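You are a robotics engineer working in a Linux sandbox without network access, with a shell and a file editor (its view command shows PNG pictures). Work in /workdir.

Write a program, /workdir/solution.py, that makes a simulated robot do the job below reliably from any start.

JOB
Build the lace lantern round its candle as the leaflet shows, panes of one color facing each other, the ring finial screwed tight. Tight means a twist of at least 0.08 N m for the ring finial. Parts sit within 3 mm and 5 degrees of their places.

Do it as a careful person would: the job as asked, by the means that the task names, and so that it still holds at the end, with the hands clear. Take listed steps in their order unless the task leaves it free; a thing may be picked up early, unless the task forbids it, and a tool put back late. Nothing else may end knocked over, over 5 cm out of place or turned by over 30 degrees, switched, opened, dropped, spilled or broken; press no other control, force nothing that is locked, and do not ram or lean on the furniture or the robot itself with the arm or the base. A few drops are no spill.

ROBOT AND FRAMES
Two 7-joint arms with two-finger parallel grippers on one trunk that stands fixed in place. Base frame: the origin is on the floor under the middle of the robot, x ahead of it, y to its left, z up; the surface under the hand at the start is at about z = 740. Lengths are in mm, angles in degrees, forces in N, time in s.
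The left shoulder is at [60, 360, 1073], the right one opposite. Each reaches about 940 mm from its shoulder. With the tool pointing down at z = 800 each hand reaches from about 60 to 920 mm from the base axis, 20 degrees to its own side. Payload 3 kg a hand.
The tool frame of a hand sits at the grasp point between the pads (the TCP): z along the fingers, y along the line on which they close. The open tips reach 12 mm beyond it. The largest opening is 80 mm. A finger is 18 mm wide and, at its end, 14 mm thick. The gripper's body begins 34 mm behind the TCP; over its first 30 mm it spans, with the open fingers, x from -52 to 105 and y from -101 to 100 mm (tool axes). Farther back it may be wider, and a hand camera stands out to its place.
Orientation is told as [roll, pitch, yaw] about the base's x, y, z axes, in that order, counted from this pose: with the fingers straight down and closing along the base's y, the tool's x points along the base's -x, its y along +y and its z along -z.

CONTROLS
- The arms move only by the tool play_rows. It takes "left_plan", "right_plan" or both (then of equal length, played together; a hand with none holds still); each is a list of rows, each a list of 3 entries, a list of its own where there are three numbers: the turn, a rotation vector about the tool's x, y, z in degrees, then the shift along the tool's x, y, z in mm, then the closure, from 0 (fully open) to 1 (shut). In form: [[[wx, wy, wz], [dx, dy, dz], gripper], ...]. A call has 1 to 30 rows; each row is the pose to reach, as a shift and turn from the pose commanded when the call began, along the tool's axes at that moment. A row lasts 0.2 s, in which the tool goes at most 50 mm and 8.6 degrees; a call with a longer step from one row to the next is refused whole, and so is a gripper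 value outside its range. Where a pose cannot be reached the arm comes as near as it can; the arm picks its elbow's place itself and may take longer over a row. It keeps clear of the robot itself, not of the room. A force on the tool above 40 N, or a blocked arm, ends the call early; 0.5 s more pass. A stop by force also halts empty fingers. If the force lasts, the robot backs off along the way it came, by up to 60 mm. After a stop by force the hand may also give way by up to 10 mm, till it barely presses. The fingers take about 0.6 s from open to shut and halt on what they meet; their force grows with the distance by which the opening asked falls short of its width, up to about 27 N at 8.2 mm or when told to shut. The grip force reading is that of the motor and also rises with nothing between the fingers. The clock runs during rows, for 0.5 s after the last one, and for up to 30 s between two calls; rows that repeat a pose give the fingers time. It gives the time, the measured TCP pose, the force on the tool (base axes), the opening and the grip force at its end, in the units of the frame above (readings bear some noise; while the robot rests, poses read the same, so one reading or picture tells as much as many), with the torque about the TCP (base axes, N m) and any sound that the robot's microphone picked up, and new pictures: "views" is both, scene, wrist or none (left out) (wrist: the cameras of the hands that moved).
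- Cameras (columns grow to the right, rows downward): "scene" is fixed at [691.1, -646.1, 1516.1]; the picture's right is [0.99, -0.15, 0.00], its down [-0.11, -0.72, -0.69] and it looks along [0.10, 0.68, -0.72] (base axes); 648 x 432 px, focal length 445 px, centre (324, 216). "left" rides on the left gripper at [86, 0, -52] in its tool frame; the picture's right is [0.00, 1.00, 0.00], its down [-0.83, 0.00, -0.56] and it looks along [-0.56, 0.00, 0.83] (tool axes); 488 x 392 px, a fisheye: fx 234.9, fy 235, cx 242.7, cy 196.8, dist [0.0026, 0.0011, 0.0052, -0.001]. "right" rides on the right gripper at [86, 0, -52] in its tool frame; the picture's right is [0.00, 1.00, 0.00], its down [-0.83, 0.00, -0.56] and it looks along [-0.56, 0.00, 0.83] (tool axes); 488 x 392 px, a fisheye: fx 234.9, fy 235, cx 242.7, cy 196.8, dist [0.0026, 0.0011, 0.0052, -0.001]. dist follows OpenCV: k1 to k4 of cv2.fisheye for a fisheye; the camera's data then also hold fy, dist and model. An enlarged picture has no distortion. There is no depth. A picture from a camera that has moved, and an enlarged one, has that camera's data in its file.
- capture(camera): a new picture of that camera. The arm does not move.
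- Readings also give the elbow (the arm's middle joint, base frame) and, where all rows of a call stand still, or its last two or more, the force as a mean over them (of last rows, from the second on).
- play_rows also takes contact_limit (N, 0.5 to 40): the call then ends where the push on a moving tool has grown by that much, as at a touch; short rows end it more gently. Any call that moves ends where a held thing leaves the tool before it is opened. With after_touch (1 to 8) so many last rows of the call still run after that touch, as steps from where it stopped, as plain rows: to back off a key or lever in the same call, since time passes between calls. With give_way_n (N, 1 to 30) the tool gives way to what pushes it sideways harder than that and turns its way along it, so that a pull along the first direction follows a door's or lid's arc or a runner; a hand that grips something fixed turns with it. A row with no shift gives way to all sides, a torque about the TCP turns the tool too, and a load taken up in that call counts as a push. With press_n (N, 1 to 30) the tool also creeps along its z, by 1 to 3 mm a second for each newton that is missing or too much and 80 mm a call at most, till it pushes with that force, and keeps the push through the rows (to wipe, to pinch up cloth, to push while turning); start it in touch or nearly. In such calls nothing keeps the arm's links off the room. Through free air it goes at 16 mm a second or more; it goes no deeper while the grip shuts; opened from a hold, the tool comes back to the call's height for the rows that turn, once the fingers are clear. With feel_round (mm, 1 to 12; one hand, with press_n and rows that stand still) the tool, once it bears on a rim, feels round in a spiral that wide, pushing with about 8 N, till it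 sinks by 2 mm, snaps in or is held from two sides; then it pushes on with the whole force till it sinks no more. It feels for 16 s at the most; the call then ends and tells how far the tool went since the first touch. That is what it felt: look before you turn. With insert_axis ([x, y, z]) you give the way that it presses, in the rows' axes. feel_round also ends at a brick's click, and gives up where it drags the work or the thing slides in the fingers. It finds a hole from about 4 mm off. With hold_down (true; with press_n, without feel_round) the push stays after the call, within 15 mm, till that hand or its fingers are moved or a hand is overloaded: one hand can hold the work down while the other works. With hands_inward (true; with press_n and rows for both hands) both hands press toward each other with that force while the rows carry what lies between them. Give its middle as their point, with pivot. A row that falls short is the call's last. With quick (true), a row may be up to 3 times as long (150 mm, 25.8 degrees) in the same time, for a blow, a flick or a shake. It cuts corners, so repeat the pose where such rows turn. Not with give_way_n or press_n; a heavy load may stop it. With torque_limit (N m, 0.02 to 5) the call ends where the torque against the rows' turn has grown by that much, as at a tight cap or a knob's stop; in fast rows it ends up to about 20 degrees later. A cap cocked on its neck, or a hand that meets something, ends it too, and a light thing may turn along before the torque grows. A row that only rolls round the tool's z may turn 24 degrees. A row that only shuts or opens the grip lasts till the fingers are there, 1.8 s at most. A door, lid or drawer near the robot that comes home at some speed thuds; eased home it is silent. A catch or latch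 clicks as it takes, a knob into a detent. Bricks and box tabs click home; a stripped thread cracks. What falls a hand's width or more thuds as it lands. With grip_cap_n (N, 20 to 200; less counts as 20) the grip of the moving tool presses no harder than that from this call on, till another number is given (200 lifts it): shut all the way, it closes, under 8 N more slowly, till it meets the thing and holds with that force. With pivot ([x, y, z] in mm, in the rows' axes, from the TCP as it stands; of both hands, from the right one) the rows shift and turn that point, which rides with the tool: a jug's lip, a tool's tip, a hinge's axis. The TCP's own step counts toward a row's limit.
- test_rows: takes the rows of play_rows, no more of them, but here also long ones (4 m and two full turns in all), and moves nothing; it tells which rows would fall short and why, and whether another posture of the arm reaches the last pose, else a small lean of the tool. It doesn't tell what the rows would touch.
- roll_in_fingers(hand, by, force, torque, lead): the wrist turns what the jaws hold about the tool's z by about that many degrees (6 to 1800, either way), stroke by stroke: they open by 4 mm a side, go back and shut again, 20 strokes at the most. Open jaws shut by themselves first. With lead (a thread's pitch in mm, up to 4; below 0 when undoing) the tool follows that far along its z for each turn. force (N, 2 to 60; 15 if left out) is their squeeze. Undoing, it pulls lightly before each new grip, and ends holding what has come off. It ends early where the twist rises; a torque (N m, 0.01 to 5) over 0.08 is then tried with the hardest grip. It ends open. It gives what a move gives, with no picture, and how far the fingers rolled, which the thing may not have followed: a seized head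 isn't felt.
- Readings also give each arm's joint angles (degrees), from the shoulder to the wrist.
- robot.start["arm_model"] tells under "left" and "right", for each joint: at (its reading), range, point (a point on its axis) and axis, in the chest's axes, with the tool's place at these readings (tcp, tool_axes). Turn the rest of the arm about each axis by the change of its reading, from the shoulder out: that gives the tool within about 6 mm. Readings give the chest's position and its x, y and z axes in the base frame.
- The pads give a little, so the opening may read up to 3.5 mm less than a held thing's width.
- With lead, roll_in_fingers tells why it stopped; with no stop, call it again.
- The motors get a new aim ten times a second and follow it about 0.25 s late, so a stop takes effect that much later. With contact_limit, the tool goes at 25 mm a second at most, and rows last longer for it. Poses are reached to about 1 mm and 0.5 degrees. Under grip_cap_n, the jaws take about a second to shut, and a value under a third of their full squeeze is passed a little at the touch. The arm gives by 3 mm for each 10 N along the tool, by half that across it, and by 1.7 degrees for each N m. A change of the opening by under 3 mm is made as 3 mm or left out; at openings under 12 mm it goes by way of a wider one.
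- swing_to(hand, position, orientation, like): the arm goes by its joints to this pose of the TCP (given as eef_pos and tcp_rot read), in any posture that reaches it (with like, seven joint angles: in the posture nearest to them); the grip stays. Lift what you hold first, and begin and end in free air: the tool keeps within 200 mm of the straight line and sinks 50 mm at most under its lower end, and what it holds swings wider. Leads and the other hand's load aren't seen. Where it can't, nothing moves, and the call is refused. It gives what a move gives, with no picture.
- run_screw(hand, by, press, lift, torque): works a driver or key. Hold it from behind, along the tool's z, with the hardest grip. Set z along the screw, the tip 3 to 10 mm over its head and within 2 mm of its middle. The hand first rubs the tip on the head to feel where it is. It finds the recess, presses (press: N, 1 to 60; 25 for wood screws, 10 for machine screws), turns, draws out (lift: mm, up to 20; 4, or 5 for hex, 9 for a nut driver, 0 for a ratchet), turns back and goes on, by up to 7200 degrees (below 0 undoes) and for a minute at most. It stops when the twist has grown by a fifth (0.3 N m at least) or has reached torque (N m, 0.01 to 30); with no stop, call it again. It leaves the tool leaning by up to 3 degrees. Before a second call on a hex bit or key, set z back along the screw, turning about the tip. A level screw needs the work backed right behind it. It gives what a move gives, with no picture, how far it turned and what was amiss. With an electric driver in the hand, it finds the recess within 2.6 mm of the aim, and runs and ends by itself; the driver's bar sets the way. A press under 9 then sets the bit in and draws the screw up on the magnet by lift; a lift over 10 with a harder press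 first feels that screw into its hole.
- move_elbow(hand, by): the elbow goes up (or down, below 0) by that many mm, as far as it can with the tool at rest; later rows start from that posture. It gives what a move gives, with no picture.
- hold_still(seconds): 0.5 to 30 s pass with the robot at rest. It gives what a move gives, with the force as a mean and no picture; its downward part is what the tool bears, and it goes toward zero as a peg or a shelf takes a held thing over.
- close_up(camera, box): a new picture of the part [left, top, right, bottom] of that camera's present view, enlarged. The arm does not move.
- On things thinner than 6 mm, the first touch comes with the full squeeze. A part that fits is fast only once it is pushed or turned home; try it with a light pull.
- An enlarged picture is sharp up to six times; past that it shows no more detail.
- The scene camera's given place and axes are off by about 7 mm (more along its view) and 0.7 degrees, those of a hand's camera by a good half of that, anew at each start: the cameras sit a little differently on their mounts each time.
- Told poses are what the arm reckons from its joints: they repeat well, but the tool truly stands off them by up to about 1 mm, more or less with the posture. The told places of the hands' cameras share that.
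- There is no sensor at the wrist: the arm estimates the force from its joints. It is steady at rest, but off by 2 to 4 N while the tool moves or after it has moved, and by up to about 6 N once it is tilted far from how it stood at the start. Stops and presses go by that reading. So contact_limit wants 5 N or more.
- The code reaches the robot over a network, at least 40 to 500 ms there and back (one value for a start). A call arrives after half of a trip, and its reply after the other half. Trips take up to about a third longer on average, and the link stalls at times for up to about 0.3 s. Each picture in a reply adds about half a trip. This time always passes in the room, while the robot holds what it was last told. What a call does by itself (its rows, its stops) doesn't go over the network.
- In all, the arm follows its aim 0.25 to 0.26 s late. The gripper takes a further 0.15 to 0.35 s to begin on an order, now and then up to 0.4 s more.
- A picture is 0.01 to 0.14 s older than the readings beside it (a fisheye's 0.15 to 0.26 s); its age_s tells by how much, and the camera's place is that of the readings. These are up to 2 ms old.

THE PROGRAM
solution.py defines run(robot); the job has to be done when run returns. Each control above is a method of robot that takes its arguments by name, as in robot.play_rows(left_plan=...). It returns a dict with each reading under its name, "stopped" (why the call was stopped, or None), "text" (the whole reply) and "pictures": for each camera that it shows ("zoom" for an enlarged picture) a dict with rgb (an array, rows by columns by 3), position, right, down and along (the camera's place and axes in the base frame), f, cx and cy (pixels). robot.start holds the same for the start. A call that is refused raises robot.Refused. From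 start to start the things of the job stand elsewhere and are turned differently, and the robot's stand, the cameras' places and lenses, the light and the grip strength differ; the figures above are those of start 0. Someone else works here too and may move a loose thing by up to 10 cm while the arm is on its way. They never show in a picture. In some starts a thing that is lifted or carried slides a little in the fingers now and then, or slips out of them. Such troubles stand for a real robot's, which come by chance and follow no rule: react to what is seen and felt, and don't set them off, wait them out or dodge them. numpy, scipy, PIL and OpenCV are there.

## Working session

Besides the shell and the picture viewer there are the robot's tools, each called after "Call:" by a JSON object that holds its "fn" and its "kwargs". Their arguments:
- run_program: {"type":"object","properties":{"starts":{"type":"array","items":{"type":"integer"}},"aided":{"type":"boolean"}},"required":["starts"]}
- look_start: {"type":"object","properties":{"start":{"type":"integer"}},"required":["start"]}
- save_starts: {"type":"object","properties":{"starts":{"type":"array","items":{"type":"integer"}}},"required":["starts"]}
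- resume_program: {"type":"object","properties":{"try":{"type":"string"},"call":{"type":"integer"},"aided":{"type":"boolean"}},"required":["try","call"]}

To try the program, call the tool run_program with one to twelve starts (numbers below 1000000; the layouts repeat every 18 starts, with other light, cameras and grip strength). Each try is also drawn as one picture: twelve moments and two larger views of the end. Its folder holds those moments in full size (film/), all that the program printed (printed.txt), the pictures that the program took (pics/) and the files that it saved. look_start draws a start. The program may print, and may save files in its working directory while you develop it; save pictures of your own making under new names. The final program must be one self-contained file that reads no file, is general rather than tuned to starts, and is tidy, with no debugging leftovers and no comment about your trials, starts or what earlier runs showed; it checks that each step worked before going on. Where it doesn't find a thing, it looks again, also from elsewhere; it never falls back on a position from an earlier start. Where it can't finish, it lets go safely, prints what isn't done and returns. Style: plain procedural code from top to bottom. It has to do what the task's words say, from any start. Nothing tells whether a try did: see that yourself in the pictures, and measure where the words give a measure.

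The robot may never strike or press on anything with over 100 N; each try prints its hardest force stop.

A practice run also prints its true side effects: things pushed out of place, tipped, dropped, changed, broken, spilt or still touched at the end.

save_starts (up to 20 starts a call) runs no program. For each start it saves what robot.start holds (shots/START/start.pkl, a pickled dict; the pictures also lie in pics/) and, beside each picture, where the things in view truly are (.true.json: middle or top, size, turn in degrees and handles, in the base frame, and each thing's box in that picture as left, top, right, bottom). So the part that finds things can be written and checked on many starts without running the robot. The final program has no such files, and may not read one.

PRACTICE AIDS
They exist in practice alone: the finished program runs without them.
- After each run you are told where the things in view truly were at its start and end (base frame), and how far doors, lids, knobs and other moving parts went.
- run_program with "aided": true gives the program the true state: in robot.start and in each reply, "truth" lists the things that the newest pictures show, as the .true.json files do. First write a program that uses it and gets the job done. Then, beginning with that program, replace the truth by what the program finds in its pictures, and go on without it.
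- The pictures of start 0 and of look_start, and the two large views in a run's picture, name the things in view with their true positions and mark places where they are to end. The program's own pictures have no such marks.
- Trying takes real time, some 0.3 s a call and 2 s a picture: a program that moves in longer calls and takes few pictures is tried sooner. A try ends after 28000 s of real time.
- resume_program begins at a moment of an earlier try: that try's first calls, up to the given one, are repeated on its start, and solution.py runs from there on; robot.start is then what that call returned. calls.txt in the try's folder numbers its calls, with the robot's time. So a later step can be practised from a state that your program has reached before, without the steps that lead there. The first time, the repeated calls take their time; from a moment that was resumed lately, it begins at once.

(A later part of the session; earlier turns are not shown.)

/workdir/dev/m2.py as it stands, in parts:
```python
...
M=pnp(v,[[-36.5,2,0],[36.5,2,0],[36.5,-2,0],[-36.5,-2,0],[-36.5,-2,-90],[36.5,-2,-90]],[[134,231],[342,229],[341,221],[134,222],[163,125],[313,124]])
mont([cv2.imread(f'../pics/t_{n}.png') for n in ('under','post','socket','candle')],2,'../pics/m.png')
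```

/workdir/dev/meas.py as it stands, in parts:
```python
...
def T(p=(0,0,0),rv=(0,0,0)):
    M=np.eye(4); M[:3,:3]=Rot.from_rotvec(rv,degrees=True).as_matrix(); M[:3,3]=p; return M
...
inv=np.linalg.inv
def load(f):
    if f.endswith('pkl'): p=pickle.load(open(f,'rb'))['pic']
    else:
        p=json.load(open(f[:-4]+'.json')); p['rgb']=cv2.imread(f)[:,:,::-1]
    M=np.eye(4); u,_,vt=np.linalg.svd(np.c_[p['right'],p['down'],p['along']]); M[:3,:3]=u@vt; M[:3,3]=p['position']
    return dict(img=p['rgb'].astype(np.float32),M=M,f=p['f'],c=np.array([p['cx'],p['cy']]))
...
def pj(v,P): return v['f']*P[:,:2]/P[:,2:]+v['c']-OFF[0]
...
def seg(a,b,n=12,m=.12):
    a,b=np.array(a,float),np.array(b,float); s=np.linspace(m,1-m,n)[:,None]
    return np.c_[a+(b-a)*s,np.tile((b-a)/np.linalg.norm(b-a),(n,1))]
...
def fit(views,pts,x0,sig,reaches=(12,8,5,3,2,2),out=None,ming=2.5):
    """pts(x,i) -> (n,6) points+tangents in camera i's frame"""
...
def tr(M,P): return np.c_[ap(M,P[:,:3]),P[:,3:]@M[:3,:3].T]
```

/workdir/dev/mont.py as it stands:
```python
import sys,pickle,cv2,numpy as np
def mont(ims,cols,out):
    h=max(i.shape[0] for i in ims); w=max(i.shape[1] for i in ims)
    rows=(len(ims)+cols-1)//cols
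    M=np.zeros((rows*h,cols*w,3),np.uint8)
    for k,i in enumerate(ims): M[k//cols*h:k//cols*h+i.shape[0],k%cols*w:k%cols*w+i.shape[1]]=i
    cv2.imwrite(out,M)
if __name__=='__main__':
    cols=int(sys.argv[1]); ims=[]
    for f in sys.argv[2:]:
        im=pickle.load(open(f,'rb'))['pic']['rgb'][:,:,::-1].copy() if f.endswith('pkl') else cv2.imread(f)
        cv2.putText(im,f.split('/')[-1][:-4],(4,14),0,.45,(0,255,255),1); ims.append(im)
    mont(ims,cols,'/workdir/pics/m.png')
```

View /workdir/pics/m.png

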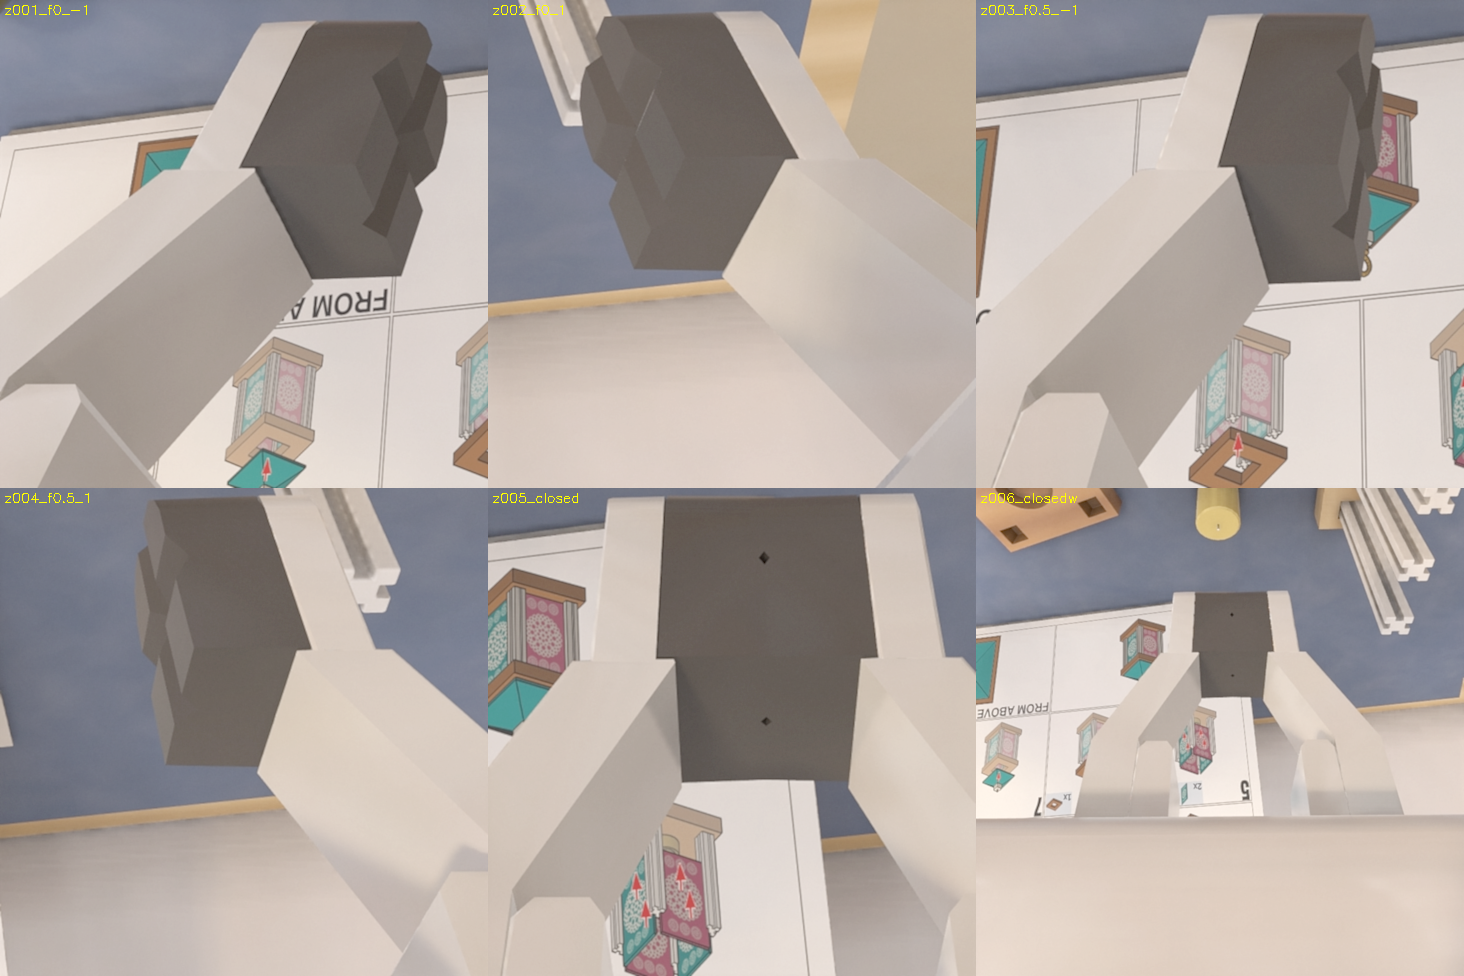

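```bash
cd /workdir/dev; cat > m3.py <<'E'
from meas import *
from mont import mont
MOUNT=np.eye(4); MOUNT[:3,:3]=np.array([[0,1,0],[-.8268,0,-.5625],[-.5625,0,.8268]]).T; MOUNT[:3,3]=[86.3,0,-52]
u,_,vt=np.linalg.svd(MOUNT[:3,:3]); MOUNT[:3,:3]=u@vt
print(MOUNT)
def edges(g,w,s):
    ya0,ya1,yb0,yb1,zr,zb1,xa0,zt,xb0,xb1=g
    L=[seg([xa0,ya0,zt-2],[8.75,ya1,zr],16,.06),seg([xb0,yb0,zr],[xb1,yb1,zb1],16,.12),seg([8.75,yb0+.1,zr],[8.75,ya1-.1,zr],4,.25),seg([xa0,2,zt],[xa0,6,zt],8)]
    L=np.vstack(L); L[:,1]+=w/2; L[:,[1,4]]*=s; return L
from scipy import ndimage
V=[];I=[]
for k,(d,o) in enumerate((('006_start0',0),('006_start0',6),('006_start13',0),('006_start13',6))):
    for j,(w,ss) in enumerate(((80,[-1]),(80,[1]),(40,[-1]),(40,[1]),(0,[-1,1]))):
        V.append(load(glob.glob(f'../runs/{d}/z{o+j+1:03d}*')[0])); I.append((k,w,ss))
mont([v['img'][:,:,::-1].astype('uint8') for v in V[4::5]],4,'../pics/m2.png')
g0=[7.6,8.0,6.8,6.8,-5,-5,8.75,11.5,8.75,-8.75]
# coarse start by grid search on edge strength
def score(k,d,g):
    t=0
    for i in range(5*k,5*k+5):
        v=V[i]; P=tr(inv(MOUNT@T(d)),np.vstack([edges(g,I[i][1],s)[:32] for s in I[i][2]])); uv=pj(v,P[:,:3])
        if 'dt' not in v:
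            gr=cv2.GaussianBlur(v['img'].mean(2),(0,0),1); m=(gr<95).astype('uint8'); m=cv2.morphologyEx(m,cv2.MORPH_OPEN,np.ones((9,9)))
            b=cv2.dilate((gr>130).astype('uint8'),np.ones((7,7)))&cv2.dilate((gr<80).astype('uint8'),np.ones((7,7)))
            v['dt']=np.minimum(cv2.distanceTransform(1-b,cv2.DIST_L2,3),15)
        t+=ndimage.map_coordinates(v['dt'],uv[:,::-1].T,order=1,cval=15).mean()
    return t
D=[]
for k in range(4):
    best=min((score(k,(a,b,c),g0),(a,b,c)) for a in np.arange(-7,7.1,1) for b in np.arange(-7,7.1,1) for c in np.arange(-9,9.1,1.5))
    print(best); D+=list(best[1])+[0,0,0]
f=lambda x,i: tr(inv(MOUNT@T(x[10+6*I[i][0]:13+6*I[i][0]],x[13+6*I[i][0]:16+6*I[i][0]])),np.vstack([edges(x[:10],I[i][1],s) for s in I[i][2]]))
x=fit(V,f,g0+D,[1,1,1,1,.01,1,.3,1,.01,.01]+[3,3,3,.4,.4,.4]*4,reaches=(16,12,8,5,3,2,2),out='../pics/m.png',ming=4)
print(x[:10]); print(x[10:].reshape(4,6))
im=cv2.imread('../pics/m.png'); cv2.imwrite('../pics/m.png',cv2.resize(np.hstack([im[:732*2],im[732*2:732*4]]),None,fx=.6,fy=.6,interpolation=cv2.INTER_AREA))
E
python3 m3.py
```

```text
[[  0.    -0.83  -0.56  86.3 ]
 [  1.     0.     0.     0.  ]
 [  0.    -0.56   0.83 -52.  ]
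 [  0.     0.     0.     1.  ]]
(np.float32(27.04443), (np.float64(-3.0), np.float64(3.0), np.float64(-1.5)))
(np.float32(22.135262), (np.float64(2.0), np.float64(-2.0), np.float64(3.0)))
(np.float32(31.894194), (np.float64(-2.0), np.float64(5.0), np.float64(6.0)))
(np.float32(48.331173), (np.float64(-6.0), np.float64(-5.0), np.float64(3.0)))
n 553 mad px 0.177
[ 8.17  8.09  6.84  6.71 -5.   -5.18  8.56 12.62  8.75 -8.75]
[[-2.35  2.55 -1.49 -0.08  0.01  0.41]
 [ 2.29 -3.21  1.6  -0.23 -0.14  0.36]
 [-2.31  3.93  5.76  0.13  0.55  0.28]
 [-4.16 -5.11  1.59  0.36 -0.78  0.93]]
```

View /workdir/pics/m.png

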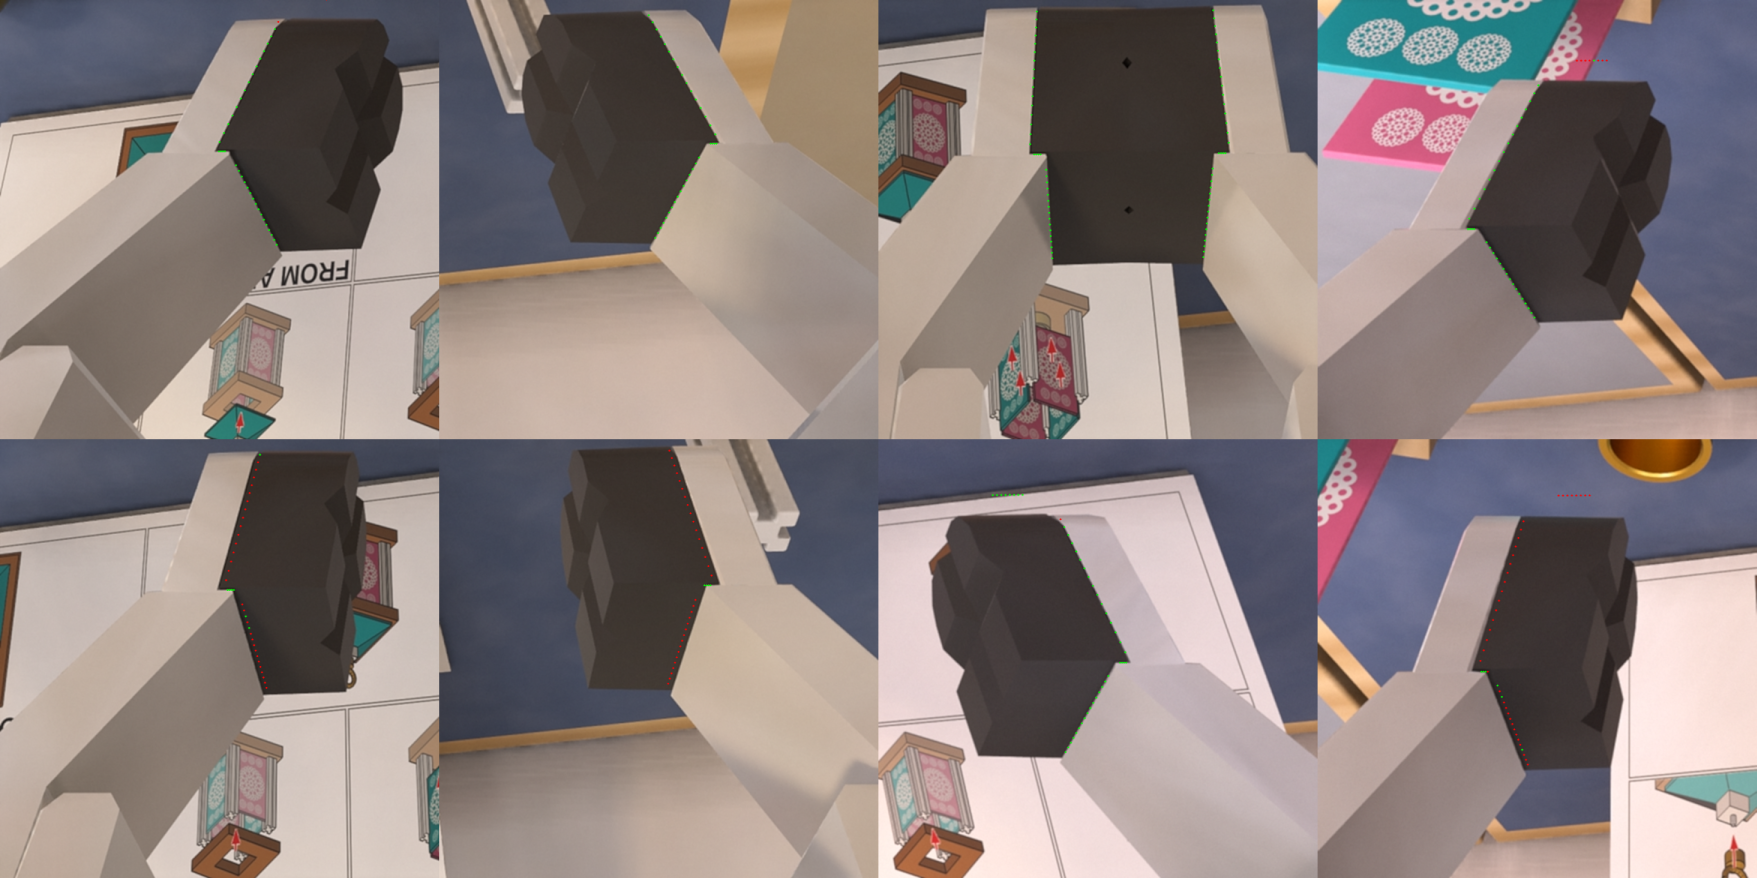

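```bash
cd /workdir/dev; python3 - <<'E'
s=open('m3.py').read()
s=s.replace("seg([xa0,ya0,zt-2],[8.75,ya1,zr],16,.06)","seg([xa0,ya0,8],[8.75,ya1,zr],16,.06)")
s=s.replace("g0=[7.6,8.0,6.8,6.8,-5,-5,8.75,11.5,8.75,-8.75]","g0=[8.9,8.9,7.6,7.5,-5,-5,8.75,10.,8.75,-8.75]")
s=s.replace("edges(g,I[i][1],s)[:32]","edges(g,I[i][1] or -1.6,s)[:32]")
s=s.replace("edges(x[:10],I[i][1],s)","edges(x[:10],I[i][1] or x[34+I[i][0]],s)")
s=s.replace("g0+D,","g0+D+[-1.6]*4,").replace("+[3,3,3,.4,.4,.4]*4,","+[3,3,3,.4,.4,.4]*4+[1]*4,").replace("print(x[10:].reshape(4,6))","print(x[10:34].reshape(4,6),x[34:])")
open('m3.py','w').write(s)
E
python3 m3.py
```

```text
[[  0.    -0.83  -0.56  86.3 ]
 [  1.     0.     0.     0.  ]
 [  0.    -0.56   0.83 -52.  ]
 [  0.     0.     0.     1.  ]]
(np.float32(22.17265), (np.float64(-3.0), np.float64(2.0), np.float64(-3.0)))
(np.float32(16.048738), (np.float64(2.0), np.float64(-4.0), np.float64(0.0)))
(np.float32(26.709747), (np.float64(-2.0), np.float64(4.0), np.float64(4.5)))
(np.float32(49.26274), (np.float64(1.0), np.float64(1.0), np.float64(9.0)))
n 885 mad px 0.202
[ 9.49  9.41  8.12  7.99 -5.   -5.07  8.58 10.52  8.75 -8.75]
[[-2.42  2.33 -4.1   0.41  0.02  0.42]
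 [ 2.33 -3.88 -0.79  0.05 -0.14  0.35]
 [-2.39  3.47  3.48  0.46  0.55  0.28]
 [ 0.85  0.55  8.44  0.03 -0.3  -0.2 ]] [-2.2  -2.2  -2.21 -2.16]
```

```bash
mkdir -p /workdir/src; cd /workdir; cat > src/a_base.py <<'E'
"""Builds the lace lantern: plinth, socket, candle, posts, panes, crown frame, roof, ring finial.

Lengths are in mm, angles in degrees; a pose is a 4 x 4 matrix in the base frame.
"""
import itertools

import cv2
import numpy as np
from numpy.linalg import inv, norm
from scipy.ndimage import gaussian_filter1d
from scipy.spatial import ConvexHull
from scipy.spatial.transform import Rotation

HANDS = ("left", "right")
OTHER = {"left": "right", "right": "left"}
SIDE = {"left": 1, "right": -1}
UP = np.array([0.0, 0.0, 1.0])


class Trouble(Exception):
    """A step did not work out; the text says what was seen or felt."""


# ---------------------------------------------------------------- poses

def pose_of(shift=(0, 0, 0), turn=(0, 0, 0)):
    pose = np.eye(4)
    pose[:3, :3] = cv2.Rodrigues(np.radians(np.asarray(turn, float)))[0]
    pose[:3, 3] = shift
    return pose


def move(x=0.0, y=0.0, z=0.0):
    return pose_of((x, y, z))


def spin(x=0.0, y=0.0, z=0.0):
    return pose_of(turn=(x, y, z))


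def carry(pose, points):
    return np.asarray(points, float) @ pose[:3, :3].T + pose[:3, 3]


def turn_of(pose):
    return Rotation.from_matrix(pose[:3, :3]).as_rotvec(degrees=True)


def yaw_of(pose):
    return np.degrees(np.arctan2(pose[1, 0], pose[0, 0]))


def lean_of(pose):
    return np.degrees(np.arccos(np.clip(pose[2, 2], -1, 1)))


def gap(a, b):
    """Distance and angle between two poses."""
    return norm(a[:3, 3] - b[:3, 3]), norm(turn_of(inv(a) @ b))


def unit(v):
    return v / np.maximum(norm(v, axis=-1, keepdims=True), 1e-9)


DOWN = spin(y=180)
MOUNT = move(86.3, 0, -52) @ spin(y=-34.23) @ spin(z=90)
E
cat > src/c_motion.py <<'E'


# ---------------------------------------------------------------- the arms

LINK = {}                              # the robot and its latest readings
AT = {}                                # where each tool is
OPENING = {}                           # the opening last asked of each gripper
BIAS = {}                              # what a pose reading lacks to agree with the camera's place


def call(control, **arguments):
    reply = getattr(LINK["robot"], control)(**arguments)
    LINK.update({k: v for k, v in reply.items() if k.startswith(HANDS)})
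    return reply


def told(hand):
    pose = np.eye(4)
    pose[:3, :3] = Rotation.from_euler("xyz", LINK[hand + "_tcp_rot"], degrees=True).as_matrix()
    pose[:3, 3] = np.array(LINK[hand + "_eef_pos"]) + BIAS[hand]
    return pose @ DOWN


def width(hand):
    return LINK[hand + "_gripper_width"]


def shoulder(hand):
    return np.array([60.0, 360.0 * SIDE[hand], 1073.0])


def bearing(hand, point):
    return np.degrees(np.arctan2(point[1] - shoulder(hand)[1], point[0] - shoulder(hand)[0]))


def split(hand, tool):
    """A tool pose as place, lean (a level rotation vector) and yaw within the wrist's range."""
    axis = np.cross(-UP, tool[:3, 2])
    lean = unit(axis) * np.degrees(np.arctan2(norm(axis), -tool[2, 2]))
    middle = bearing(hand, tool[:3, 3]) - 45 * SIDE[hand]
    yaw = (yaw_of(pose_of(turn=-lean) @ tool @ DOWN) - middle + 180) % 360 - 180 + middle
    return np.r_[tool[:3, 3], lean, yaw]


def join(parts):
    return pose_of(parts[:3], parts[3:6]) @ spin(z=parts[6]) @ DOWN


def way(hand, start, goal, speed=220.0):
    """Poses, one a row, that lead smoothly from start to goal."""
    a, b = split(hand, start), split(hand, goal)
    rows = max(norm((b - a)[:3]) / (speed * 0.2), (norm((b - a)[3:6]) + abs(b[6] - a[6])) / 8.0)
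    if rows < 0.02:
        return [goal]
    ramp = int(min(3, np.ceil(2 * rows)))
    pace = np.convolve(np.ones(int(np.ceil(rows))), np.ones(ramp))
    return [join(a + (b - a) * s) for s in np.cumsum(pace) / pace.sum()]


def play(paths, **options):
    """Plays a list of poses for each hand named; gives the reason for an early end, or None."""
    count = max(len(path) for path in paths.values())
    paths = {hand: path + path[-1:] * (count - len(path)) for hand, path in paths.items()}
    done = 0
    while done < count:
        end = min(count, done + 30)
        while any(gap(AT[hand], pose)[1] > 170 for hand in paths for pose in paths[hand][done:end]):
            end -= 1
        plans = {}
        for hand, path in paths.items():
            steps = [inv(AT[hand]) @ pose for pose in path[done:end]]
            plans[hand + "_plan"] = [[turn_of(s).tolist(), s[:3, 3].tolist(), 1 - OPENING[hand] / 80] for s in steps]
        stopped = call("play_rows", **plans, **options)["stopped"]
        for hand, path in paths.items():
            distance, angle = gap(told(hand), path[end - 1])
            if not stopped and (distance > 4 or angle > 2):
                stopped = "the %s hand fell short" % hand
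            AT[hand] = told(hand) if stopped else path[end - 1]
        if stopped:
            return stopped
        done = end
    return None


def go(hand, *goals, speed=220.0):
    """Moves through free air by way of the given poses."""
    path = []
    for goal in goals:
        path += way(hand, path[-1] if path else AT[hand], goal, speed)
    stopped = play({hand: path})
    if stopped:
        raise Trouble("the %s hand was stopped on its way: %s" % (hand, stopped))


def jaws(hand, opening):
    OPENING[hand] = float(np.clip(opening, 0, 80))
    play({hand: [AT[hand]]})
    return width(hand)


# ---------------------------------------------------------------- pictures

LENS = {}                              # each hand camera's fisheye data
EYE = {}                               # each hand camera's true pose on its tool


def camera_pose(picture):
    u, _, vt = np.linalg.svd(np.c_[picture["right"], picture["down"], picture["along"]])
    pose = move(*picture["position"])
    pose[:3, :3] = u @ vt
    return pose


def photo(hand, points, margin=4.0):
    """An enlarged picture from a hand's camera that takes in the given points."""
    lens = LENS[hand]
    seen = carry(inv(AT[hand] @ EYE[hand]), points)
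    angle = np.minimum(np.arctan2(norm(seen[:, :2], axis=1), seen[:, 2]), 0.85)
    pixels = unit(seen[:, :2]) * angle[:, None] * lens["f"] + [lens["cx"], lens["cy"]]
    size = np.array(lens["rgb"].shape[1::-1], float)
    middle = (pixels.min(0) + pixels.max(0)) / 2
    half = np.maximum(np.ptp(pixels, axis=0) / 2 + margin, 32)
    box = np.r_[np.clip(middle - half, 0, size - 40), np.clip(middle + half, 40, size)]
    picture = call("close_up", camera=hand, box=box.tolist())["pictures"]["zoom"]
    AT[hand] = camera_pose(picture) @ inv(MOUNT)
    return {"image": picture["rgb"].astype(np.float32), "f": picture["f"], "hand": hand, "tool": AT[hand],
            "centre": np.array([picture["cx"], picture["cy"]]) - 0.5, "width": width(hand)}


def wake(robot):
    LINK.clear()
    LINK.update(robot.start, robot=robot)
    for hand in HANDS:
        LENS[hand] = robot.start["pictures"][hand]
        AT[hand] = camera_pose(LENS[hand]) @ inv(MOUNT)
        BIAS[hand] = AT[hand][:3, 3] - robot.start[hand + "_eef_pos"]
        EYE[hand] = MOUNT
        OPENING[hand] = 80.0
E
cat > dev/dbg.py <<'E'


# ---- development hooks
import pickle as _pk, time as _tm
np.set_printoptions(precision=2,suppress=True,linewidth=200)
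_N=[0]; _T0=_tm.time()
_photo=photo
def photo(hand,points,margin=4.0,tag=None):
    import sys
    before=AT[hand]
    v=_photo(hand,points,margin); _N[0]+=1; v['n']=_N[0]
    tag=tag or sys._getframe(1).f_code.co_name
    d=inv(before)@AT[hand]
    _pk.dump(dict(v,image=v['image'].astype('uint8'),eye=EYE[hand],truth=LINK.get('truth'),cmd=before,
      state={k:globals()[k] for k in ('WORLD','HELD','TABLE','WHITE','SEATED') if k in globals()}),open(f'v{_N[0]:03d}_{tag}.pkl','wb'))
    if globals().get('VERBOSE'): print('   photo',_N[0],tag,'f',v['f'],'track',d[:3,3],turn_of(d))
    return v
_call=call
def call(control,**a):
    r=_call(control,**a); LINK['calls']=LINK.get('calls',0)+1
    if r.get('truth'): LINK['truth']=r['truth']
    if 't' in r: LINK['t']=r['t']
    LINK['text']=r['text']
    return r
def true(name):
    return [t for t in LINK['truth'] if name in t['name']]
def true_pose(name,i=0):
    t=true(name)[i]; return move(t['centre'][0],t['centre'][1],t['foot_top_z'][0])@spin(z=t['yaw'])
E
cat src/a_base.py src/c_motion.py dev/dbg.py > solution.py; cat >> solution.py <<'E'
def run(robot):
    wake(robot)
    post={h:join([640,y,1120,0,12,0,0]) for h,y in (('left',150),('right',-250))}
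    print(play({h:way(h,AT[h],post[h]) for h in HANDS}))
    for h in HANDS:
        y=post[h][1,3]
        photo(h,[[530,y-300,740],[530,y+300,740],[1000,y-300,740],[1000,y+300,740]],tag='survey_'+h)
        for s in (-1,1): photo(h,carry(AT[h],[[9,s*40,12],[-9,s*58,-8],[9,s*58,12],[-9,s*40,-8]]),18,tag='finger_'+h)
    for h in HANDS: OPENING[h]=14
    play({h:[AT[h]] for h in HANDS})
    for h in HANDS:
        photo(h,carry(AT[h],[[9,-18,12],[-9,18,-8],[9,18,12],[-9,-18,-8]]),16,tag='finger_'+h)
    print([width(h) for h in HANDS])
E
```

```text
(no output)
```

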